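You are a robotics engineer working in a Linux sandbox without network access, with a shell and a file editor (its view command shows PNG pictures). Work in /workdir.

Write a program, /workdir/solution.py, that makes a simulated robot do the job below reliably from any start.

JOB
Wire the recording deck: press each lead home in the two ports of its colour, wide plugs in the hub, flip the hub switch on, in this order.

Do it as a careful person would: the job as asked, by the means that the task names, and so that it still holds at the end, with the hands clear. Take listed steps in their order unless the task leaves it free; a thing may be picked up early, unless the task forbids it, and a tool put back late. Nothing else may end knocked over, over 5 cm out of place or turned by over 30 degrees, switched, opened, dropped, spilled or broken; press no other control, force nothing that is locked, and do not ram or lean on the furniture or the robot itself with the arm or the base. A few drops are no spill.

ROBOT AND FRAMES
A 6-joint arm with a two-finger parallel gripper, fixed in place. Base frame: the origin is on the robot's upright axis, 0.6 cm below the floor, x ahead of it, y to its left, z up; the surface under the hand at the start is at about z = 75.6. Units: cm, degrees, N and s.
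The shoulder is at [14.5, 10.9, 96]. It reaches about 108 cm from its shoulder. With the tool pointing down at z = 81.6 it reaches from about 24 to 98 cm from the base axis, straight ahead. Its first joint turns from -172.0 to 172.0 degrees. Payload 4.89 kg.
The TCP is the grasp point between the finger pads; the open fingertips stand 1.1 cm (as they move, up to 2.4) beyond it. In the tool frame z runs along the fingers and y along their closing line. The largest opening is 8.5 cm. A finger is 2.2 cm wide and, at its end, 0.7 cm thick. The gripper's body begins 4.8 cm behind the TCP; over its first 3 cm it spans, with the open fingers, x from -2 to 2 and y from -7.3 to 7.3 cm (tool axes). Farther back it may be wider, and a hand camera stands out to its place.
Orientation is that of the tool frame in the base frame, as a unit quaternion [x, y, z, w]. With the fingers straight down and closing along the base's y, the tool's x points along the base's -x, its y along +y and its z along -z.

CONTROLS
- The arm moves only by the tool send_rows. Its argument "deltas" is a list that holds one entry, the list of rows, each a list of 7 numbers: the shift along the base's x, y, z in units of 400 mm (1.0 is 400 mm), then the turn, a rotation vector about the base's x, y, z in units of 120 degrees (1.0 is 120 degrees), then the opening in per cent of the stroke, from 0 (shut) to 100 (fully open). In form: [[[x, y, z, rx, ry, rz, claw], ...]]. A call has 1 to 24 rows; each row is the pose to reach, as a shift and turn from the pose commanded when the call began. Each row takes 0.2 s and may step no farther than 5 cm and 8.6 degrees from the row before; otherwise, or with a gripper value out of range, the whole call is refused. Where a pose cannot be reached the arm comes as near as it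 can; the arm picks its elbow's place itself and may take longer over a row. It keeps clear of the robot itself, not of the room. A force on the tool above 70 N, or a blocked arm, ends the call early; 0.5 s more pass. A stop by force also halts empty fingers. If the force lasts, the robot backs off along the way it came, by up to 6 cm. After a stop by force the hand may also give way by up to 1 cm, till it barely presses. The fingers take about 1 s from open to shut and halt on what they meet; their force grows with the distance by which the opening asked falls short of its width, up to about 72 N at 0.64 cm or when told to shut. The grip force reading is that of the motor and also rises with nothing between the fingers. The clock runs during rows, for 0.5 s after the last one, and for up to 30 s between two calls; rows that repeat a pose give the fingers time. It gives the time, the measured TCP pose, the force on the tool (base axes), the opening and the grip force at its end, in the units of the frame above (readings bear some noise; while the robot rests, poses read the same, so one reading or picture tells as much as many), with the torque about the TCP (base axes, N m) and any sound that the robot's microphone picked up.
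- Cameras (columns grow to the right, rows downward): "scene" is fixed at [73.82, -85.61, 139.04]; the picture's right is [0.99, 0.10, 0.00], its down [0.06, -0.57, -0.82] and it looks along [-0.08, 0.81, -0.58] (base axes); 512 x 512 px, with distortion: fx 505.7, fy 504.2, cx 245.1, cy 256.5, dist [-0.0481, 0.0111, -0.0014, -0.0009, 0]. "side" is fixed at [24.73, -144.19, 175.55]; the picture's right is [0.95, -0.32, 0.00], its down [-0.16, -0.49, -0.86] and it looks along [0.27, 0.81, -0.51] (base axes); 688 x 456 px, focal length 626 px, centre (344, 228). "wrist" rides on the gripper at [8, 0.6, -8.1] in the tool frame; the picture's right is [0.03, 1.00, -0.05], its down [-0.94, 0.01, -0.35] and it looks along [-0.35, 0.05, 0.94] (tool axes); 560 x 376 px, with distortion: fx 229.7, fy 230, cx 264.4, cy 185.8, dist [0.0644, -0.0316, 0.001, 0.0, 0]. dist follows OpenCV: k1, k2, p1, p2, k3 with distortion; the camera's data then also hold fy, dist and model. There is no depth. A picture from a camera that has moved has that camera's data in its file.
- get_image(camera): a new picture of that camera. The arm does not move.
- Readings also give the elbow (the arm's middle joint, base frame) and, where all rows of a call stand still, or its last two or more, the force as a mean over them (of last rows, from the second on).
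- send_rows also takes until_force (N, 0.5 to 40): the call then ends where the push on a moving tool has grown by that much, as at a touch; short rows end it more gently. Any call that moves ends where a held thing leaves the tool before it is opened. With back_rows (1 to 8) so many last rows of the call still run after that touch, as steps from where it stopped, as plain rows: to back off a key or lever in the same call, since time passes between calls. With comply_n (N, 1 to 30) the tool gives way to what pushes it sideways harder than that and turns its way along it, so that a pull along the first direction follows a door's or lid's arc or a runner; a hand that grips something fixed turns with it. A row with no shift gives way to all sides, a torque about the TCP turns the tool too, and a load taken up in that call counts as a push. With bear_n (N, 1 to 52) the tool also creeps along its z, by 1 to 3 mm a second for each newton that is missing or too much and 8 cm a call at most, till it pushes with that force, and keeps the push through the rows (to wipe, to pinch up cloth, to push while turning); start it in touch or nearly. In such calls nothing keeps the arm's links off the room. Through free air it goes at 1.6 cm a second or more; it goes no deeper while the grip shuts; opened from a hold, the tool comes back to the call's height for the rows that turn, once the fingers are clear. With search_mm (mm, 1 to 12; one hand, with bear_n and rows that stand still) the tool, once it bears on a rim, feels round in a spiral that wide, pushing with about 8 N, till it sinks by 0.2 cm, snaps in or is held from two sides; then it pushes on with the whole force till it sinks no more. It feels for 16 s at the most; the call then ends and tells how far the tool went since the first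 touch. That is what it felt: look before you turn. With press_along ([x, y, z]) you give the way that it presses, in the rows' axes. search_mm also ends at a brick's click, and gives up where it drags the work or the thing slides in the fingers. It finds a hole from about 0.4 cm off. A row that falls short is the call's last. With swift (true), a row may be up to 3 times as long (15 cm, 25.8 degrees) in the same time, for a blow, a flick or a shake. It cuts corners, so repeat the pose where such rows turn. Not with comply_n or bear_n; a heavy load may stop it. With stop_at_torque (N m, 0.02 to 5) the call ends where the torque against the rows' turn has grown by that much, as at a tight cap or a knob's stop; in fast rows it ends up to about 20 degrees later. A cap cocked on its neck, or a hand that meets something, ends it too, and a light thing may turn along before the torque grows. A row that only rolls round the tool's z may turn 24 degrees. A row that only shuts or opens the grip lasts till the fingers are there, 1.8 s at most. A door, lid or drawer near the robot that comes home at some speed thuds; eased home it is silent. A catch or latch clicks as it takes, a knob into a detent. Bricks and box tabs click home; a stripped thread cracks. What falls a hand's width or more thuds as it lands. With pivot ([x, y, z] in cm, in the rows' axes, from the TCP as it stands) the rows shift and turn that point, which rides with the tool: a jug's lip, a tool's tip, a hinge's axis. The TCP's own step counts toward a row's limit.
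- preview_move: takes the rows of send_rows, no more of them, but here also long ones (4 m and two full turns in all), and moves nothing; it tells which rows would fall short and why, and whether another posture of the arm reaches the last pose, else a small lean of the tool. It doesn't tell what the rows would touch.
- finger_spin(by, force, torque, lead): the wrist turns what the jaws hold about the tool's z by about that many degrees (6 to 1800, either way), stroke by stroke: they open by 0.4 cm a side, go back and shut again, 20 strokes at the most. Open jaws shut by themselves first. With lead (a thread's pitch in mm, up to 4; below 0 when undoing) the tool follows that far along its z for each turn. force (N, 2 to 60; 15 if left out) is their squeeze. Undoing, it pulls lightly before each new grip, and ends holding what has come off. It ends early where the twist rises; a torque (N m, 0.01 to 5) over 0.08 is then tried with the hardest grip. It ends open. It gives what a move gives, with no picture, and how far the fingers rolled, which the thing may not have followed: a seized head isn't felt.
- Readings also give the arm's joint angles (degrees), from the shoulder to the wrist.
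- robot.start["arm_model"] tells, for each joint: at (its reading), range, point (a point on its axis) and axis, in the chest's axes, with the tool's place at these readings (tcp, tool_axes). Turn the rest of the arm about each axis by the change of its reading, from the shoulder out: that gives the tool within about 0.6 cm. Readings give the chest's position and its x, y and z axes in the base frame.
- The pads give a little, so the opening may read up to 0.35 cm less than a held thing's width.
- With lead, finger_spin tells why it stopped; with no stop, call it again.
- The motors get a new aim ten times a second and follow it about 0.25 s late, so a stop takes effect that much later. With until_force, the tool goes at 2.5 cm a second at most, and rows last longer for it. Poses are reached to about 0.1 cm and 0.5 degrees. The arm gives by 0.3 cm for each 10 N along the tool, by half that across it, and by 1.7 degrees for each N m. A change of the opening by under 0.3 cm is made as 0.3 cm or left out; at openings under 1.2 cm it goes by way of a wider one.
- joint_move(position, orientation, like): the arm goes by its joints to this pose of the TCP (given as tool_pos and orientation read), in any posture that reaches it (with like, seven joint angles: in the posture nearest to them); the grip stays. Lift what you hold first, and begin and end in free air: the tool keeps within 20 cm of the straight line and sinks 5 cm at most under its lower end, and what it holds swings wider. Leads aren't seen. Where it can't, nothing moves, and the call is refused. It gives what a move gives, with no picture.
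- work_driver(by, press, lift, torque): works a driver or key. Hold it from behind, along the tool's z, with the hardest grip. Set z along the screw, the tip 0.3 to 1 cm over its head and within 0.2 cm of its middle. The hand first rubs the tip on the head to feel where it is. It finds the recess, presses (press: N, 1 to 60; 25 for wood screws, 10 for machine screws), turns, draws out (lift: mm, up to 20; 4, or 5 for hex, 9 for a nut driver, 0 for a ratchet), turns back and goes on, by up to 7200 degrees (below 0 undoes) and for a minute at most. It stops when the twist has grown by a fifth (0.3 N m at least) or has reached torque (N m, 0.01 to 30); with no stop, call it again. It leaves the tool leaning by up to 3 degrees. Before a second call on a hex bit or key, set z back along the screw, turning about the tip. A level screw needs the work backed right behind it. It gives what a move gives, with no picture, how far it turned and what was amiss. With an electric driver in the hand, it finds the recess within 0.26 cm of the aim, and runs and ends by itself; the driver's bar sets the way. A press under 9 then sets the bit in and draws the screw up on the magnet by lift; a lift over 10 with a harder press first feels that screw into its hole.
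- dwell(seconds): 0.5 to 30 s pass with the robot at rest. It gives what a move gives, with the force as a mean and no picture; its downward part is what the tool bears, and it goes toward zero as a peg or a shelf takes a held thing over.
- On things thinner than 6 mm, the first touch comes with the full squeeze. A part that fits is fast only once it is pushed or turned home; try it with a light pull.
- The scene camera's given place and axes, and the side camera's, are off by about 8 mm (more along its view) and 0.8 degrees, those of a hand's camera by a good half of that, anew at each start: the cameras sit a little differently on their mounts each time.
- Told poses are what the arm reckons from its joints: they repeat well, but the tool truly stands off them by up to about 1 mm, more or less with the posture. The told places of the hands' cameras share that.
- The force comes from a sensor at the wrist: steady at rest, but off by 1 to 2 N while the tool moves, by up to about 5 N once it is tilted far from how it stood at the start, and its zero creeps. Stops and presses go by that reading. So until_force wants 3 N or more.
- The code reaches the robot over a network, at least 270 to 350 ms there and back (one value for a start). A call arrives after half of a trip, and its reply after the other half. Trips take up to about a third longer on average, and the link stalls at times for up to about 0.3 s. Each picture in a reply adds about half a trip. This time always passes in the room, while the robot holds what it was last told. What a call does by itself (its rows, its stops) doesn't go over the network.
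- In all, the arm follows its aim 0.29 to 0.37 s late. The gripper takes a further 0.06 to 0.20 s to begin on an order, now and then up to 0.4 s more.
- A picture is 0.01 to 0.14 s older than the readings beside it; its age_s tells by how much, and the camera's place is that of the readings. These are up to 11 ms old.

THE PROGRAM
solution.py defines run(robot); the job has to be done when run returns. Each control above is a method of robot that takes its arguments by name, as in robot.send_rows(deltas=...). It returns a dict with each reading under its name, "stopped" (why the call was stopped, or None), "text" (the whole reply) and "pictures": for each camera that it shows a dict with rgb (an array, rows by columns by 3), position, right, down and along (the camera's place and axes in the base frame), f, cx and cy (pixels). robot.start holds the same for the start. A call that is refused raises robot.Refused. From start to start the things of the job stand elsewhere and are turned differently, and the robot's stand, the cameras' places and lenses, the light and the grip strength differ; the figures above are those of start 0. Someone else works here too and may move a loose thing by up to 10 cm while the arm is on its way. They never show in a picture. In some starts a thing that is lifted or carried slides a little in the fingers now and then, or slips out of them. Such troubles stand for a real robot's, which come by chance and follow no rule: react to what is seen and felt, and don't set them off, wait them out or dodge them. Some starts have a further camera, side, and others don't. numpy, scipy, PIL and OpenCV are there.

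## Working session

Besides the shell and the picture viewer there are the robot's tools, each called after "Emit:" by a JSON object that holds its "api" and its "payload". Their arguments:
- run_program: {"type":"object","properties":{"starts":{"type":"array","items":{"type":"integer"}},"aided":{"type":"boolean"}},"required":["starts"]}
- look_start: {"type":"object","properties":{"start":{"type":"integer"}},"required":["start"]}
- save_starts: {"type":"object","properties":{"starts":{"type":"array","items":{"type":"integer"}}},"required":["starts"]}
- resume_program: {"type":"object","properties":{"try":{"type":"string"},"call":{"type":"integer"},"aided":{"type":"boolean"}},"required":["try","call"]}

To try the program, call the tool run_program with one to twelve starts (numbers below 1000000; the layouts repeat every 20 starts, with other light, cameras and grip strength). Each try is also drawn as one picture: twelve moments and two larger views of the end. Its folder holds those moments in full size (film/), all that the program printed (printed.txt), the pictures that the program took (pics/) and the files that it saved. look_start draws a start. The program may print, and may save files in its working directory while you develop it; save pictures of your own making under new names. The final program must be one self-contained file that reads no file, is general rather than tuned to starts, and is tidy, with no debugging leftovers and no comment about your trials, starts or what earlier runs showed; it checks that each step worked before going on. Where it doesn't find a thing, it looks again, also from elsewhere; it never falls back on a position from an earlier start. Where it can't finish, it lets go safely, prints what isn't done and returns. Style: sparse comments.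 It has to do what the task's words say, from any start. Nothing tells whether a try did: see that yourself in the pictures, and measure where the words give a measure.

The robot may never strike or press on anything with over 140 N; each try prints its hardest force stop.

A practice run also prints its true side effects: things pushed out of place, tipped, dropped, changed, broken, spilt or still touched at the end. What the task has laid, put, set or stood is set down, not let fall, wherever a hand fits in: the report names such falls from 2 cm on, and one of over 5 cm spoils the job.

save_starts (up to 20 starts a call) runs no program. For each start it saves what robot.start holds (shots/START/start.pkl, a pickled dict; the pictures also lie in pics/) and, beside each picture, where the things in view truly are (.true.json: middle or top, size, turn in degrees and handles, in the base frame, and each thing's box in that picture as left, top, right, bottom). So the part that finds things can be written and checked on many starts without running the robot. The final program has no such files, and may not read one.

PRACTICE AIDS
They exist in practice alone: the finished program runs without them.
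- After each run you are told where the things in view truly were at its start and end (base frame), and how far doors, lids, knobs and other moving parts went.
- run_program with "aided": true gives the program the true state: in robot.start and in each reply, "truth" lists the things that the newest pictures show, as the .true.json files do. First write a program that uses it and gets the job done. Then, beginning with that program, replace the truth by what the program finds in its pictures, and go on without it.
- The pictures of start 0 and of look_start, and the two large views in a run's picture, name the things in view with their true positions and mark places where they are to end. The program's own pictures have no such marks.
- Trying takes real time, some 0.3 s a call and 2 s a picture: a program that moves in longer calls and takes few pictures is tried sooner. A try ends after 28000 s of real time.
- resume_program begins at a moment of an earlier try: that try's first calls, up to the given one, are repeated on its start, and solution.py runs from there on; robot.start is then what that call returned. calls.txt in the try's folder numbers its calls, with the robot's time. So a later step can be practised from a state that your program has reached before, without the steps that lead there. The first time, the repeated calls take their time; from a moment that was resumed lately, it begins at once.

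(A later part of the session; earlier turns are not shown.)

View /workdir/tmp/a.png

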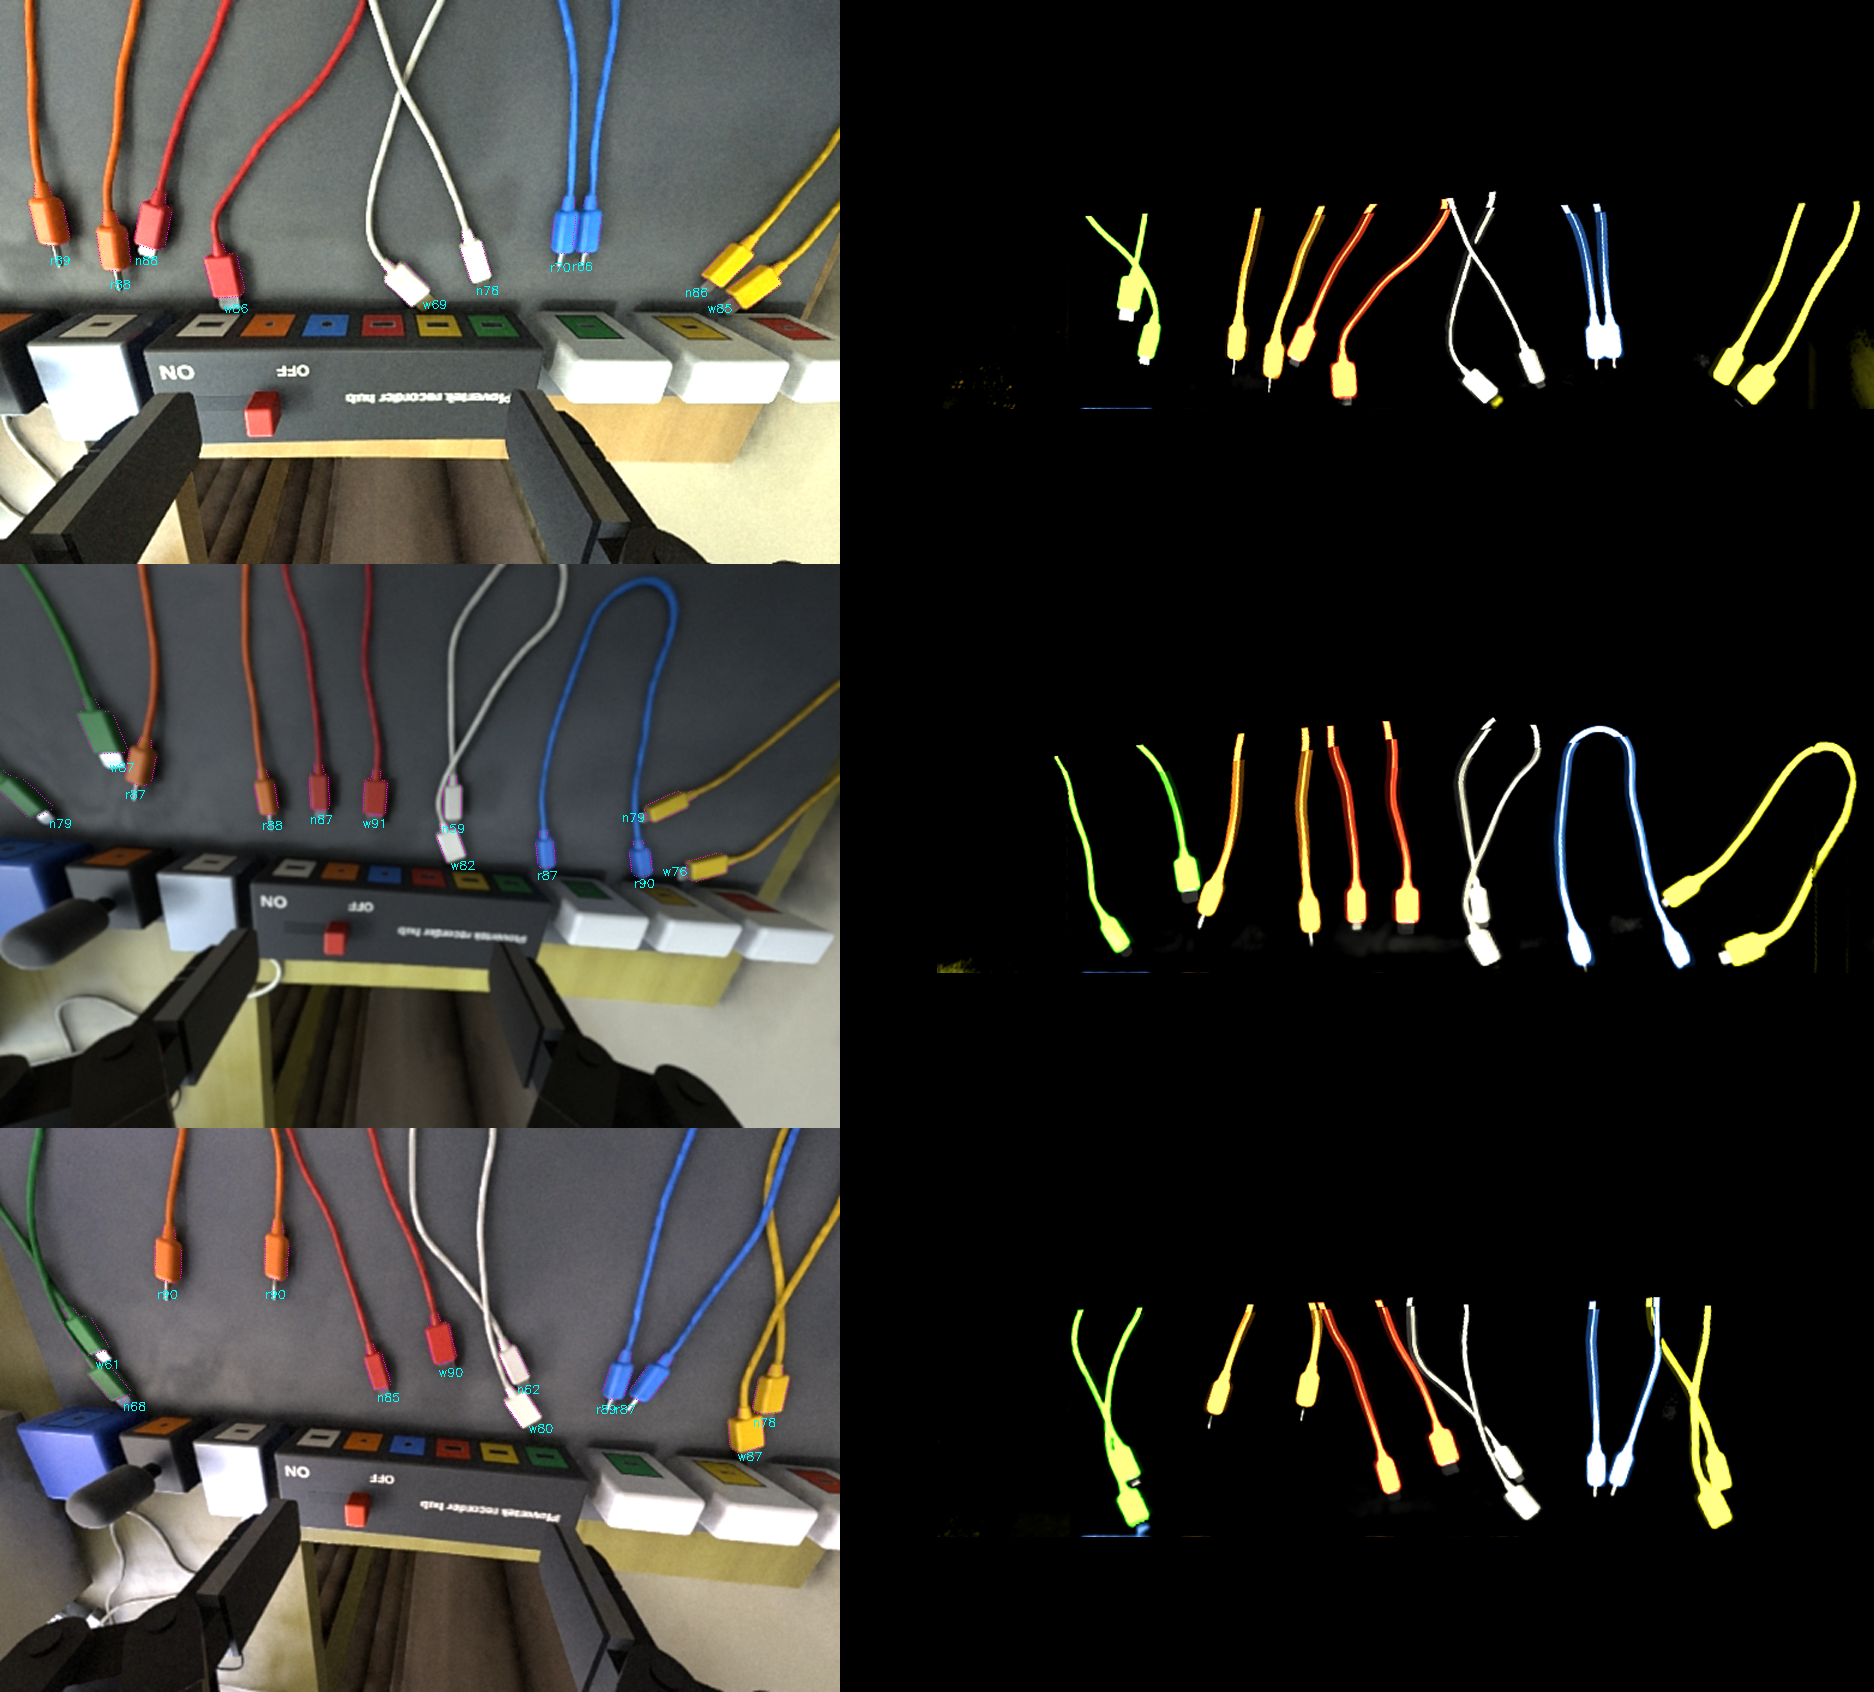

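```bash
cd /workdir && ls && ls src runs && cat src/a_geom.py src/b_deck.py src/c_arm.py
```

```text
pics
runs
shots
solution.py
src
start0
t1.py
t2.py
t3.py
t4.py
tmp
tools.py
runs:
002_start0
003_start0
003_start11
003_start12
003_start3
003_start9
004_start0
004_start9

src:
a_geom.py
b_deck.py
c_arm.py
d_ports.py
dev.py
e_plugs.py
x1.py
"""Wire the recording deck: seat the twelve plugs in their ports, then slide the hub switch on.

Lengths are in cm. The deck frame has its origin on the deck's top under the middle of the
row of ports, x into the ports, y along the row and z up.
"""
from collections import namedtuple
from itertools import product

import cv2
import numpy as np
from scipy import ndimage
from scipy.optimize import least_squares
from scipy.spatial.transform import Rotation

TABLE_Z = 75.6
DECK_SIZE = (33.0, 63.0)
DECK_THICK = 0.8
FACE_FROM_MIDDLE = 10.5


def rot(axis, degrees):
    return Rotation.from_euler(axis, degrees, degrees=True).as_matrix()


def rotvec(vector):
    return cv2.Rodrigues(np.asarray(vector, float))[0]


def wrap(degrees):
    return (degrees + 180) % 360 - 180


class Pose:
    """A rigid frame: p is its origin and the columns of R are its axes."""

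    def __init__(self, p=(0, 0, 0), R=np.eye(3)):
        self.p, self.R = np.array(p, float), np.array(R, float)

    def __call__(self, points):
        return np.asarray(points, float) @ self.R.T + self.p

    def __mul__(self, other):
        return Pose(self(other.p), self.R @ other.R)

    def inv(self):
        return Pose(-self.p @ self.R, self.R.T)

    def shifted(self, x=0.0, y=0.0, z=0.0):
        return Pose(self.p + (x, y, z), self.R)

    @property
    def yaw(self):
        return np.degrees(np.arctan2(self.R[1, 0], self.R[0, 0]))


def lattice(xs, ys, zs):
    return np.stack(np.meshgrid(xs, ys, zs, indexing="ij"), -1).squeeze()


def sample(image, uv, outside=0.0):
    flat = uv.reshape(-1, 2).astype(np.float32)
    count = len(flat)
    flat = np.resize(flat, (count // 1024 + 1, 1024, 2))
    values = cv2.remap(image, flat, None, cv2.INTER_LINEAR, borderValue=(outside,) * 4)
    values = values.reshape((-1,) + image.shape[2:])[:count]
    return values.reshape(uv.shape[:-1] + image.shape[2:])


class View:
    """A picture with its lens; pose is the camera's place in the frame worked in."""

    def __init__(self, picture):
        self.rgb = np.asarray(picture["rgb"], np.float32)
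        axes = np.array([picture["right"], picture["down"], picture["along"]], float).T
        self.told = Pose(picture["position"], Rotation.from_matrix(axes).as_matrix())
        self.pose = self.told
        self.focal = np.array([picture["f"], picture.get("fy", picture["f"])], float)
        self.centre = np.array([picture["cx"], picture["cy"]], float)
        self.dist = np.array(picture.get("dist", np.zeros(5)), float)
        self.clear = np.ones(self.rgb.shape[:2], np.float32)

    def project(self, points, pose=None):
        pose = pose or self.pose
        q = (np.asarray(points, float) - pose.p) @ pose.R
        depth = np.maximum(q[..., 2], 1e-3)
        x, y = q[..., 0] / depth, q[..., 1] / depth
        k1, k2, p1, p2, k3 = self.dist
        r2 = np.minimum(x * x + y * y, 2.6)
        gain = 1 + r2 * (k1 + r2 * (k2 + r2 * k3))
        x, y = np.clip(x, -9, 9), np.clip(y, -9, 9)
        u = x * gain + 2 * p1 * x * y + p2 * (r2 + 2 * x * x)
        v = y * gain + 2 * p2 * x * y + p1 * (r2 + 2 * y * y)
        return np.stack([u, v], -1) * self.focal + self.centre


def warmth(view):
    rgb = cv2.GaussianBlur(view.rgb, (0, 0), 0.8) + 8
    return np.clip(np.log((rgb[..., 0] + rgb[..., 1]) / (2 * rgb[..., 2])), -0.1, 0.7)


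def deck_outline(margin):
    """Points just off the plate's near side and its two ends, from the plate's middle."""
    hx, hy = DECK_SIZE[0] / 2, DECK_SIZE[1] / 2
    xs, ys = np.arange(1 - hx, hx - 7), np.arange(1 - hy, hy)
    return np.vstack([lattice(-hx - margin, ys, 0), lattice(xs, hy + margin, 0),
                      lattice(xs, -hy - margin, 0)])


def find_deck(views):
    """The grey plate on the wooden table, as a deck frame and the contrast of its outline."""
    axis = np.arange(-130.0, 130.0)
    tops = [sample(warmth(v), v.project(lattice(axis, axis, TABLE_Z + DECK_THICK)), np.nan)
            for v in views]
    best = (-1, None)
    for yaw in np.arange(-180, 180, 2.0):
        turned = lattice(np.arange(10.0, 130), np.arange(-110.0, 110), 0) @ rot("z", yaw).T
        score = 0
        for top in tops:
            image = sample(top, turned[..., 1::-1] - axis[0], np.nan)
            across = np.nan_to_num(np.clip(np.roll(image, 1, 0) - np.roll(image, -1, 0), -0.3, 0.3))
            along = np.nan_to_num(np.clip(np.roll(image, 1, 1) - np.roll(image, -1, 1), -0.3, 0.3))
            across = np.roll(cv2.blur(across, (int(DECK_SIZE[1]), 3)), int(DECK_SIZE[0] / 2), 0)
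            along = np.roll(cv2.blur(along, (3, int(DECK_SIZE[0]) - 6)), 3, 0)
            half = int(DECK_SIZE[1] / 2)
            score = score + 2 * across + np.roll(along, half, 1) - np.roll(along, -half, 1)
        peak = np.unravel_index(np.argmax(score), score.shape)
        if score[peak] > best[0]:
            best = (score[peak], np.array([*turned[peak][:2], yaw]))

    maps = [warmth(v) for v in views]

    def contrast(guess, margin):
        plate = Pose((*guess[:2], TABLE_Z + DECK_THICK), rot("z", guess[2]))
        steps = [sample(m, v.project(plate(deck_outline(margin))), np.nan)
                 - sample(m, v.project(plate(deck_outline(-margin))), np.nan)
                 for v, m in zip(views, maps)]
        return np.nan_to_num(np.clip(steps, -0.3, 0.3)).mean()

    guess = best[1]
    for step in (1.0, 1.0, 0.5, 0.5, 0.25):
        trials = guess + step * lattice(*[(0, -1, 1)] * 3).reshape(-1, 3)
        guess = max(trials, key=lambda t: contrast(t, 1.5) + contrast(t, 0.6))
    plate = Pose((*guess[:2], TABLE_Z + DECK_THICK), rot("z", guess[2]))
    return plate * Pose((FACE_FROM_MIDDLE, 0, 0)), contrast(guess, 1.5)


TOOL_DOWN = np.diag([-1.0, 1.0, -1.0])
STROKE = 8.52


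def attitude(yaw=0.0, lean=0.0, roll=0.0):
    """Tool axes; with a lean the fingers point toward the ports and the hand stays back."""
    return rot("z", yaw) @ rot("x", roll) @ rot("y", -lean) @ TOOL_DOWN


class Arm:
    """The robot's controls, with all poses in one working frame."""

    def __init__(self, robot):
        self.robot = robot
        self.frame = Pose()
        self.reply = robot.start
        self.aim = self.measured()
        self.gap = robot.start["opening"]
        self.told_mount = self.aim.inv() * View(robot.start["pictures"]["wrist"]).told
        self.mount_fix = Pose()

    def measured(self):
        return Pose(self.reply["tool_pos"], Rotation.from_quat(self.reply["orientation"]).as_matrix())

    @property
    def pose(self):
        return self.frame.inv() * self.measured()

    @property
    def mount(self):
        return self.told_mount * self.mount_fix

    def send(self, poses, **options):
        """Runs through the poses, a row each; tells whether the call was stopped."""
        poses = [self.frame * pose for pose in poses]
        for first in range(0, len(poses), 24):
            part = poses[first:first + 24]
            rows = [[*(pose.p - self.aim.p) / 40,
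                     *Rotation.from_matrix(pose.R @ self.aim.R.T).as_rotvec(degrees=True) / 120,
                     np.clip(100 * self.gap / STROKE, 0, 100)] for pose in part]
            self.reply = self.robot.send_rows(deltas=[np.array(rows).tolist()], **options)
            self.aim = part[-1]
            if self.reply["stopped"]:
                self.aim = self.measured()
                return True
        return False

    def move(self, *goals, step=4.0, turn=8.0, rest=1, gap=None, **options):
        if gap is not None:
            self.gap = gap
        here, poses = self.frame.inv() * self.aim, []
        for goal in goals:
            spin = Rotation.from_matrix(goal.R @ here.R.T).as_rotvec()
            count = int(max(np.linalg.norm(goal.p - here.p) / step,
                            np.degrees(np.linalg.norm(spin)) / turn)) + 1
            poses += [Pose(here.p + t * (goal.p - here.p), rotvec(t * spin) @ here.R)
                      for t in np.arange(1, count + 1) / count]
            here = goal
        return self.send(poses + [here] * rest, **options)

    def look(self):
        view = View(self.robot.get_image(camera="wrist")["pictures"]["wrist"])
        view.gap = self.reply["opening"]
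        return self.place(view)

    def place(self, view):
        view.pose = self.frame.inv() * view.told * self.mount_fix
        mask_fingers(view, view.pose * self.mount.inv(), view.gap)
        return view
```

```bash
cd /workdir && cat src/d_ports.py src/e_plugs.py
```

```text
LABEL_SIZE = (2.6, 2.8)
PORT_Z = 2.4
PORT_COUNT = 12
PAD_HALF = 1.1
PAD_THICK = 0.72


def tip_reach(gap):
    """How far the fingertips stand beyond the TCP at this opening."""
    return np.interp(gap, (0, 1.2, 2.6, 4.0, 6.0, STROKE), (2.42, 2.41, 2.34, 2.21, 1.87, 1.1))


def finger_boxes(gap):
    """The fingers as boxes (low corner, high corner) in the tool frame."""
    tip, half = tip_reach(gap), gap / 2
    one = np.array([[(-PAD_HALF, half, tip - 3.8), (PAD_HALF, half + PAD_THICK, tip)],
                    [(-0.8, half + 0.5, tip - 4.0), (0.8, half + 1.45, tip - 1.3)],
                    [(-1.95, half + 0.2, tip - 9.0), (1.95, half + 1.9, tip - 3.8)],
                    [(-1.4, half + 1.0, tip - 9.0), (1.4, half + 4.2, tip - 4.4)]])
    return np.concatenate([one, one * (1, -1, 1)])


def mask_fingers(view, tool, gap):
    clear = np.ones(view.rgb.shape[:2], np.uint8)
    for low, high in finger_boxes(gap):
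        corners = view.project(tool(lattice(*zip(low, high)).reshape(-1, 3)))
        cv2.fillConvexPoly(clear, cv2.convexHull(np.round(corners).astype(np.int32)), 0)
    view.clear = clear.astype(np.float32)


def seen(view, points, margin=0):
    clear = view.clear
    if margin:
        clear = cv2.erode(clear, np.ones((2 * margin + 1,) * 2, np.uint8))
    return sample(clear, view.project(points)) > 0.99


def label_response(view, face):
    """How much each place of the face (1 mm cells, y by z) looks like the middle of a label."""
    uv = view.project(face)
    image = np.log(sample(view.rgb, uv) + 12)
    hy, hz = (int(round(5 * s)) for s in LABEL_SIZE)
    upright, level = cv2.blur(image, (2 * hz - 7, 1)), cv2.blur(image, (1, 2 * hy - 7))

    def ring(out):
        return np.array([np.roll(upright, s * (hy + out), 0) for s in (1, -1)]
                        + [np.roll(level, s * (hz + out), 1) for s in (1, -1)])

    inner = ring(-4)
    fill = inner.mean(0)
    drop = np.abs(fill - ring(1)).max(-1)
    uneven = np.abs(inner - fill).max(-1).mean(0)
    response = np.clip(0.5 * drop.min(0) + 0.5 * np.minimum(drop, 0.6).mean(0) - uneven, 0, 0.5)
    sight = face - view.pose.p
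    facing = sight[..., 0] > 0.45 * np.linalg.norm(sight, axis=-1)
    clear = cv2.blur(sample(view.clear, uv), (2 * hz, 2 * hy)) > 0.97
    return np.where(clear & facing, response, np.nan)


def labels_on(views, plane):
    """The most label-like places in one level row on this plane, and their strengths."""
    face = plane(lattice(0, np.arange(-36, 36, 0.1), np.arange(-2.0, 6.8, 0.1)))
    maps = np.array([label_response(v, face) for v in views])
    spread = np.array([cv2.GaussianBlur(np.nan_to_num(m), (0, 0), 1.5) for m in maps])
    mean = spread.sum(0) / np.maximum(np.isfinite(maps).sum(0), 2)
    row = np.argmax((mean ** 2).sum(0))
    line = mean[:, max(row - 2, 0):row + 3].max(1)
    line[:20] = line[-20:] = 0
    peaks = np.flatnonzero((line == ndimage.maximum_filter1d(line, 55)) & (line > 0.03))
    peaks = np.sort(peaks[np.argsort(-line[peaks])[:PORT_COUNT]])
    return face[peaks, row], line[peaks]


def find_labels(views):
    """The clearest labels, from the plane on which all the views agree."""
    def trial(x, yaw):
        places, strengths = labels_on(views, Pose((x, 0, 0), rot("z", yaw)))
        return strengths.sum(), x, yaw, places[strengths > 0.4 * strengths.max(initial=0)]

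    best = max((trial(x, 0) for x in np.arange(-5, 5.1, 1.0)), key=lambda t: t[0])
    for step in (0.8, 0.4):
        best = max((trial(best[1] + step * i, best[2] + 1.5 * step * j)
                    for i in (-1, 0, 1) for j in (-1, 0, 1)), key=lambda t: t[0])
    return best[3]


def label_sights(view, port):
    """Where a label's edges are mirror images: a list of (pixel, direction in which it holds)."""
    sight = port - view.pose.p
    rim = port + lattice(0, (-1.7, 0, 1.7), (-1.8, 0, 1.8))
    if sight[0] < 0.5 * np.linalg.norm(sight) or not seen(view, rim, 6).all():
        return []
    middle, out, along = port.copy(), np.arange(-0.7, 0.701, 0.02), np.linspace(-0.9, 0.9, 19)
    clean = {}
    for reach in (18, 6, 3):
        for axis, half in ((1, LABEL_SIZE[0] / 2), (2, LABEL_SIZE[1] / 2)):
            slopes = []
            for side in (1, -1):
                points = np.zeros((len(out), len(along), 3))
                points[..., axis], points[..., 3 - axis] = side * (half + out[:, None]), along
                profile = sample(view.rgb, view.project(middle + points)).mean(1)
                slopes.append(ndimage.gaussian_filter1d(profile, 1.5, axis=0, order=1))
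            window = np.exp(-0.5 * ((out[:, None] - 0.05) / 0.22) ** 4)
            shifts = np.arange(-reach, reach + 1)
            one = np.array([np.roll(slopes[0], -s, 0) * window for s in shifts])
            two = np.array([np.roll(slopes[1], s, 0) * window for s in shifts])
            match = (one * two).sum((1, 2))
            likeness = match / np.sqrt((one ** 2).sum((1, 2)) * (two ** 2).sum((1, 2)) + 1e-9)
            k = int(np.clip(np.argmax(match), 1, len(shifts) - 2))
            a, b, c = match[k - 1:k + 2]
            middle[axis] += 0.02 * (shifts[k] + np.clip(0.5 * (a - c) / min(a - 2 * b + c, -1e-9), -1, 1))
            clean[axis] = likeness[k] > 0.87
    if not clean[1]:
        return []
    if not clean[2]:
        middle[2] = port[2]
    pixel = view.project(middle)
    lines = [view.project(middle + 0.1 * np.eye(3)[3 - axis]) - pixel for axis in clean if clean[axis]]
    return [(*pixel, *np.array([-line[1], line[0]]) / np.linalg.norm(line)) for line in lines]


def adjust(views, ports, fix):
    """Fits the ports and the error of the camera's mount to all sightings of the labels."""
    told = [v.pose * fix.inv() for v in views]
    sights = [np.array([(k, *sight) for k, port in enumerate(ports) for sight in label_sights(v, port)])
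              .reshape(-1, 5) for v in views]
    which = [s[:, 0].astype(int) for s in sights]
    count = len(ports)

    def unpack(x):
        row = Pose((x[6], 0, x[7]), rotvec((x[8], 0, x[9])))
        places = row(lattice(0, x[10:10 + count], PORT_Z))
        return Pose(x[:3], rotvec(x[3:6])), row, places, x[10 + count:].reshape(-1, 3)

    def misses(x):
        mount, _, places, wobble = unpack(x)
        return np.concatenate([
            ((v.project(places[k], (t * mount).shifted(*w)) - s[:, 1:3]) * s[:, 3:]).sum(1)
            for v, t, k, s, w in zip(views, told, which, sights, wobble)])

    def residuals(x):
        return np.concatenate([misses(x) / 0.15, x[:3] / 0.5, x[3:6] / 0.012, [x[8] / 0.003],
                               x[10:10 + count] - ports[:, 1], x[10 + count:] / 0.02])

    slope, x0 = np.polyfit(ports[:, 1], ports[:, 0], 1)
    start = np.r_[fix.p, Rotation.from_matrix(fix.R).as_rotvec(), x0, ports[:, 2].mean() - PORT_Z,
                  0, -slope, ports[:, 1], np.zeros(3 * len(views))]
    x = least_squares(residuals, start, loss="soft_l1", x_scale="jac", max_nfev=40).x
    fix, row, places, _ = unpack(x)
    sightings = np.bincount(np.concatenate(which), minlength=count)
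    return row, row.inv()(places), fix, sightings


def survey(arm):
    """Sets the arm's frame on the deck, calibrates its camera and returns the ports and views."""
    def tour(stations):
        for x, y, z, *angles in stations:
            arm.move(Pose((x, y, z), attitude(*angles)), rest=2)
            views.append(arm.look())

    def refine(ports):
        row, ports, arm.mount_fix, sightings = adjust(views, ports, arm.mount_fix)
        arm.frame = arm.frame * row
        for view in views:
            arm.place(view)
        return ports, sightings

    views = []
    tour([(-16, y, 17, 0, 20) for y in (-16, 0, 16)])
    ports, _ = refine(find_labels(views))
    tour([(-7, 20, 8, 0, 12), (-7, 20, 7, 25, 28), (-8, 12, 9, -25, 25, 15), (-7, 8, 7, 0, 12),
          (-7, 0, 7, 35, 25), (-8, -2, 9, -35, 25, -20), (-7, -8, 7, 0, 12), (-8, -14, 9, 30, 25, 20),
          (-8, -24, 8, -25, 25), (-7, -24, 8, 0, 12)])
    for _ in range(2):
        ports, _ = refine(ports)
    ports, sightings = refine(labels_on(views[3:], Pose())[0])
    ports, sightings = refine(ports)
    return ports, views, sightings


Kind = namedtuple("Kind", "name half_width half_height rounding tip tip_half_width")
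WIDE = Kind("wide", 0.85, 0.45, 0.15, 1.0, 0.6)
NARROW = Kind("narrow", 0.65, 0.45, 0.15, 0.8, 0.42)
JACK = Kind("round", 0.6, 0.55, 0.33, 1.5, 0.18)
BARREL = Kind("round", 0.6, 0.55, 0.33, 1.0, 0.25)
LEADS = {"red": (WIDE, NARROW), "orange": (JACK, JACK), "yellow": (WIDE, NARROW),
         "green": (WIDE, NARROW), "blue": (BARREL, BARREL), "white": (WIDE, NARROW)}
HUES = {"red": (-35, 13), "orange": (13, 34), "yellow": (34, 68), "green": (90, 165),
        "blue": (195, 250)}
BODY_HALF = 1.3
SLEEVE_END = -2.1

# A plug's frame lies in the middle of its body, x toward its metal tip.
Plug = namedtuple("Plug", "colour kind pose score")
Port = namedtuple("Port", "colour kind y")


def seat(port):
    return Pose((-BODY_HALF - 0.05, port.y, PORT_Z))


def ramp(values, low, high):
    return np.clip((values - low) / (high - low), 0, 1)


def paint(view, points, mask=None):
    """Marks the convex outline of these points in a mask of the view's size."""
    mask = np.zeros(view.rgb.shape[:2], np.uint8) if mask is None else mask
    pixels = np.clip(view.project(points).reshape(-1, 2), -2000, 2000)
    return cv2.fillConvexPoly(mask, cv2.convexHull(np.round(pixels * 4).astype(np.int32)), 1, shift=2)


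def read_colours(view):
    """Adds to the view, for each colour, how surely (member) and strongly (tint) pixels show it."""
    hx, hy = DECK_SIZE[0] / 2 + FACE_FROM_MIDDLE, DECK_SIZE[1] / 2
    plate = lattice(np.linspace(-hx, 0, 28), np.linspace(-hy, hy, 64), 0).reshape(-1, 3)
    plate = plate[(plate - view.pose.p) @ view.pose.R[:, 2] > 1]
    on_plate = paint(view, plate) > 0
    rgb = cv2.GaussianBlur(view.rgb, (0, 0), 0.6) + 1
    bare = on_plate & (view.clear > 0)
    view.balanced = rgb = rgb / np.median(rgb[bare][::7], 0)
    hue = (cv2.cvtColor(rgb, cv2.COLOR_RGB2HSV)[..., 0] + 60) % 360 - 60
    high, low = rgb.max(-1), rgb.min(-1)
    vivid = (high - low) / np.sqrt(high + 0.1)

    table = deck_outline(1.2) - (FACE_FROM_MIDDLE, 0, DECK_THICK)
    table = table[seen(view, table)]
    unlike_table = np.ones_like(high)
    if len(table) > 5:
        shade = rgb / high[..., None]
        away = np.abs(shade - np.median(sample(shade, view.project(table)), 0)).max(-1)
        inside = cv2.erode(on_plate.astype(np.uint8), np.ones((1, 9), np.uint8)) > 0
        unlike_table = np.where(inside, 1, ramp(away, 0.12, 0.22)).astype(np.float32)

    view.member, view.tint = {}, {}
    for colour, (first, last) in HUES.items():
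        level = 0.25 if colour == "green" else 0.4
        in_band = ramp(hue, first - 3, first + 3) * ramp(hue, last + 3, last - 3)
        view.member[colour] = in_band * ramp(vivid, 0.7 * level, 1.3 * level) * unlike_table
        view.tint[colour] = in_band * (high - low)
    small = np.where(bare, np.clip(low * 80, 0, 255), 80).astype(np.uint8)[::4, ::4]
    ground = cv2.resize(cv2.medianBlur(small, 31), low.shape[::-1]).astype(np.float32) / 80
    pale = ramp(low / high, 0.64, 0.76)
    view.member["white"] = ramp(low / np.maximum(ground, 0.7), 1.35, 1.85) * pale * unlike_table
    view.tint["white"] = low
    view.lead = np.clip(sum(view.member.values()), 0, 1)
    view.free = view.clear
    return view


def label_colour(views, place):
    """The colour of the label at this place, from the view that faces it best."""
    spots = place + lattice(0, (-0.9, 0, 0.9), (-0.9, 0.9)).reshape(-1, 3)
    views = [v for v in views if seen(v, spots, 4).all()]
    views.sort(key=lambda v: np.linalg.norm(v.pose.p - place))
    rgb = np.median([sample(read_colours(v).balanced, v.project(spots)) for v in views[:3]], (0, 1))
    hue, saturation, _ = cv2.cvtColor(np.float32([[rgb]]), cv2.COLOR_RGB2HSV)[0, 0]
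    if saturation < 0.37:
        return "white"
    hue = (hue + 60) % 360 - 60
    return min(HUES, key=lambda colour: max(HUES[colour][0] - hue, hue - HUES[colour][1]))


def box(x0, x1, half_y, half_z):
    return lattice((x0, x1), (-half_y, half_y), (-half_z, half_z)).reshape(-1, 3)


def plug_parts(kind, grow=0.0):
    """Corners of the body, the sleeve with the start of the cord, and the metal tip."""
    return (box(-BODY_HALF - grow, BODY_HALF + grow, kind.half_width + grow, kind.half_height + grow),
            box(SLEEVE_END - 0.5, -BODY_HALF, 0.33 + grow, 0.3 + grow),
            box(BODY_HALF, BODY_HALF + kind.tip + grow, kind.tip_half_width + grow, 0.22 + grow))


def within(pixels, corners):
    hull = cv2.convexHull(corners.astype(np.float32))[:, 0]
    edge, arm = np.roll(hull, -1, 0) - hull, pixels[:, None] - hull
    side = edge[:, 0] * arm[..., 1] - edge[:, 1] * arm[..., 0]
    return (side >= 0).all(1) | (side <= 0).all(1)


def silhouette(plug, view):
    """Points on the plug's outline in this view and their outward normals, in its own frame."""
    kind, pose = plug.kind, plug.pose
    eye = pose.inv()(view.pose.p)
    core = plug_parts(kind, -kind.rounding)[0]
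    ring = core[cv2.convexHull(view.project(pose(core)).astype(np.float32), returnPoints=False)[:, 0]]
    edges = np.roll(ring, -1, 0) - ring
    normals = np.cross(edges, ring - eye)
    spans = np.linalg.norm(normals, axis=1)
    normals *= (np.sign((normals * ring).sum(1)) / spans)[:, None]
    counts = np.round(spans / np.linalg.norm(eye) / 0.15).astype(int)
    index = np.repeat(np.arange(len(ring)), counts)
    share = np.concatenate([(np.arange(n) + 0.5) / max(n, 1) for n in counts])[:, None]
    normals = normals[index]
    points = ring[index] + share * edges[index] + kind.rounding * normals

    body, sleeve, tip = (view.project(pose(part)) for part in plug_parts(kind, 0.05))
    beyond = view.project(pose(points + 0.1 * normals))
    keep = ~within(beyond, sleeve) & ~(within(beyond, tip) & (plug.colour == "white"))
    flank = np.cross((1, 0, 0), eye) / np.hypot(*eye[1:])
    flanks = np.repeat([flank, -flank], 4, 0)
    xs = np.tile(np.linspace(-1.55, -2.0, 4), 2)[:, None]
    cone = xs * (1, 0, 0) + (0.36 + 0.11 * (xs + BODY_HALF)) * flanks
    shown = ~within(view.project(pose(cone + 0.1 * flanks)), body)
    return np.vstack([points[keep], cone[shown]]), np.vstack([normals[keep], flanks[shown]])


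def find_edges(plug, view, reach):
    """Outline points with the pixels where the plug's colour ends, the normals and what is visible."""
    points, normals = silhouette(plug, view)
    pixels = view.project(plug.pose(points))
    outward = (view.project(plug.pose(points + 0.05 * normals)) - pixels) / 0.05
    scale = np.linalg.norm(outward, axis=1, keepdims=True)
    outward /= scale
    span = max(reach * scale.mean(), 2.0)
    steps = np.arange(-span - 3, span + 3.01, 0.25)
    line = pixels[:, None] + steps[:, None] * outward[:, None]
    tint = sample(view.tint[plug.colour], line)
    fall = -ndimage.gaussian_filter1d(tint, 2, axis=1, order=1, mode="nearest") * 4
    inner, outer = np.roll(tint, 7, 1), np.roll(tint, -10, 1)
    if plug.colour == "white":
        ends = (outer < 0.85 * inner) & (np.roll(sample(view.member["white"], line), -10, 1) < 0.5)
    else:
        member = sample(view.member[plug.colour], line)
        ends = (np.roll(member, 6, 1) > 0.5) & (outer < 0.5 * inner)
        fall *= 1 - 0.8 * np.roll(member, -12, 1)
    merit = fall * ends * (np.abs(steps) <= span) * np.exp(-0.5 * (steps / span) ** 2)
    merit *= (fall >= np.roll(fall, 1, 1)) & (fall > np.roll(fall, -1, 1))
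    best, rows = merit.argmax(1), np.arange(len(points))
    visible = sample(view.free, pixels) > 0.9
    found = visible & (merit[rows, best] > 0.025)
    return points[found], line[rows, best][found], outward[found], visible.sum()


def fit_plug(plug, views, prior, spread, reaches=(0.3, 0.2, 0.12)):
    """Fits the plug to its outlines near a prior pose (spread: cm and degrees in its own axes).

    The score of the result is the share of the visible outline that was met."""
    spread = np.r_[spread[:3], np.radians(spread[3:])]
    start = prior.inv() * plug.pose
    x = np.r_[start.p, cv2.Rodrigues(start.R)[0].ravel()]
    for reach in reaches:
        edges = [find_edges(plug, view, reach) for view in views]

        def misses(x):
            pose = prior * Pose(x[:3], rotvec(x[3:]))
            return np.concatenate([((view.project(pose(points)) - pixels) * outward).sum(1)
                                   for view, (points, pixels, outward, _) in zip(views, edges)])

        first = misses(x)
        slopes = np.array([misses(x + 1e-3 * e) - first for e in np.eye(6)]).T / 1e-3
        change = np.zeros(6)
        for scale in (reach * 8, reach * 5, 0.5):
            weights = 1 / (1 + ((first + slopes @ change) / scale) ** 2) / 0.8 ** 2
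            change = -np.linalg.solve(slopes.T * weights @ slopes + np.diag(spread ** -2.0),
                                      slopes.T * weights @ first + x / spread ** 2)
        x = x + change
        met = np.exp(-0.5 * ((first + slopes @ change) / 0.8) ** 2).sum()
        plug = plug._replace(pose=prior * Pose(x[:3], rotvec(x[3:])),
                             score=met / (sum(e[3] for e in edges) + 5))
    return plug


def coverage(plug, views, points):
    """How well these points of the plug show its colour; other leads in front count by half."""
    total = weight = 0
    for view in views:
        pixels = view.project(plug.pose(points))
        own, free = sample(view.member[plug.colour], pixels), sample(view.free, pixels)
        hidden = sample(view.lead, pixels) - own
        total += (free * (own + 0.1 * hidden)).sum()
        weight += (free * (1 - 0.7 * hidden)).sum()
    return (total + 0.5) / (weight + 1)


def body_points(kind):
    return lattice(np.linspace(-1.1, 1.1, 7), np.linspace(-1, 1, 5) * (kind.half_width - 0.15),
                   kind.half_height - 0.2).reshape(-1, 3)


def refine_lying(plug, views):
    """Refines a plug that lies on the deck and scores how well it explains the views."""
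    views = [v for v in views if seen(v, plug.pose(body_points(plug.kind))).mean() > 0.5]
    if not views:
        return plug._replace(score=0.0)
    flat = Pose((*plug.pose.p[:2], plug.kind.half_height), rot("z", plug.pose.yaw))
    plug = fit_plug(plug, views, flat, (0.5, 0.5, 0.1, 4, 4, 15))
    body = coverage(plug, views, body_points(plug.kind))
    sleeve = coverage(plug, views, lattice(np.linspace(-1.5, -2.5, 6), 0, 0))
    ahead = coverage(plug, views, lattice(BODY_HALF + plug.kind.tip + np.linspace(0.3, 0.9, 4), 0, 0))
    return plug._replace(score=(0.3 + 0.7 * plug.score) * body * (0.4 + 0.6 * sleeve) * (1 - 0.15 * ahead))


CELL = 0.1
MAP_X, MAP_Y = np.arange(-34, 0.01, CELL), np.arange(-42, 36.01, CELL)


def on_map(image, points):
    return sample(image, (points[..., 1::-1] - (MAP_Y[0], MAP_X[0])) / CELL)


def top_maps(views):
    """For each colour, the deck seen from above; the steepest views count most."""
    cells = lattice(MAP_X, MAP_Y, 0.6)
    sums = {colour: [0, 1e-4] for colour in LEADS}
    for view in views:
        pixels, sight = view.project(cells), cells - view.pose.p
        weight = sample(view.free, pixels) * (sight[..., 2] ** 2 / (sight ** 2).sum(-1)) ** 3
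        lead = sample(view.lead, pixels)
        for colour, pair in sums.items():
            own = sample(view.member[colour], pixels)
            pair[0] += weight * (own + 0.04 * (lead - own))
            pair[1] += weight * (1 - 0.85 * (lead - own))
    return {colour: (total / weight).astype(np.float32) for colour, (total, weight) in sums.items()}


def plug_guesses(top, colour, kind):
    """The poses at which a template of body and sleeve matches a top map best."""
    i, j = np.nonzero(cv2.blur(top, (9, 9))[::2, ::2] > 0.6)
    spots = np.c_[MAP_X[2 * i], MAP_Y[2 * j], np.full(len(i), kind.half_height)]
    spots = spots[on_map(cv2.blur(top, (61, 61)), spots) < 0.6]
    w = kind.half_width
    zones = [(1.0, lattice(np.linspace(-1.15, 1.15, 6), (0.15 - w, 0, w - 0.15), 0)),
             (0.4, lattice((-1.6, -1.9, -2.2, -2.5), 0, 0)),
             (-0.3, lattice((-1, -0.35, 0.35, 1), (-w - 0.3, w + 0.3), 0)),
             (-0.2, lattice((-1.75, -2.1), (-0.7, 0.7), 0)),
             (-0.2, lattice((1.7, BODY_HALF + kind.tip + 0.4), (0.1 - w, 0, w - 0.1), 0))]
    yaws = np.arange(-180, 180, 10)
    turns = rot("z", yaws[:, None])
    scores = np.zeros((len(spots), len(yaws)))
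    for weight, zone in zones if len(spots) else ():
        turned = np.einsum("aij,kj->aki", turns, zone.reshape(-1, 3))
        scores += weight * on_map(top, spots[:, None, None] + turned).mean(-1)
    guesses = []
    while len(guesses) < 6 and scores.max(initial=0) > 0.6:
        k, a = np.unravel_index(scores.argmax(), scores.shape)
        if len(guesses) > 1 and scores[k, a] < 0.75 * guesses[1].score:
            break
        guesses.append(Plug(colour, kind, Pose(spots[k], turns[a]), scores[k, a]))
        scores[np.ix_(np.linalg.norm(spots - spots[k], axis=1) < 0.85, abs(wrap(yaws - yaws[a])) < 45)] = 0
    return guesses


def overlap(one, two):
    inside = np.abs(two.pose.inv()(one.pose(body_points(one.kind))))
    return np.mean((inside[:, 0] < BODY_HALF) & (inside[:, 1] < two.kind.half_width))


def find_plugs(views, ports):
    """The loose plugs that belong into these ports, as far as the views show them."""
    tops, plugs = top_maps(views), []
    for colour in LEADS:
        kinds = [port.kind for port in ports if port.colour == colour]
        found = {}
        for kind in set(kinds):
            fits = [refine_lying(guess, views) for guess in plug_guesses(tops[colour], colour, kind)]
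            found[kind] = [plug for plug in fits if plug.score > 0.35] + [None]

        def worth(choice):
            clash = len(choice) == 2 and max(overlap(*choice), overlap(*choice[::-1]))
            return sum(plug.score - 0.25 for plug in choice) - 1.5 * clash

        choices = [[plug for plug in pick if plug] for pick in product(*(found[k] for k in kinds))]
        plugs += max(choices, key=worth)
    return plugs
```

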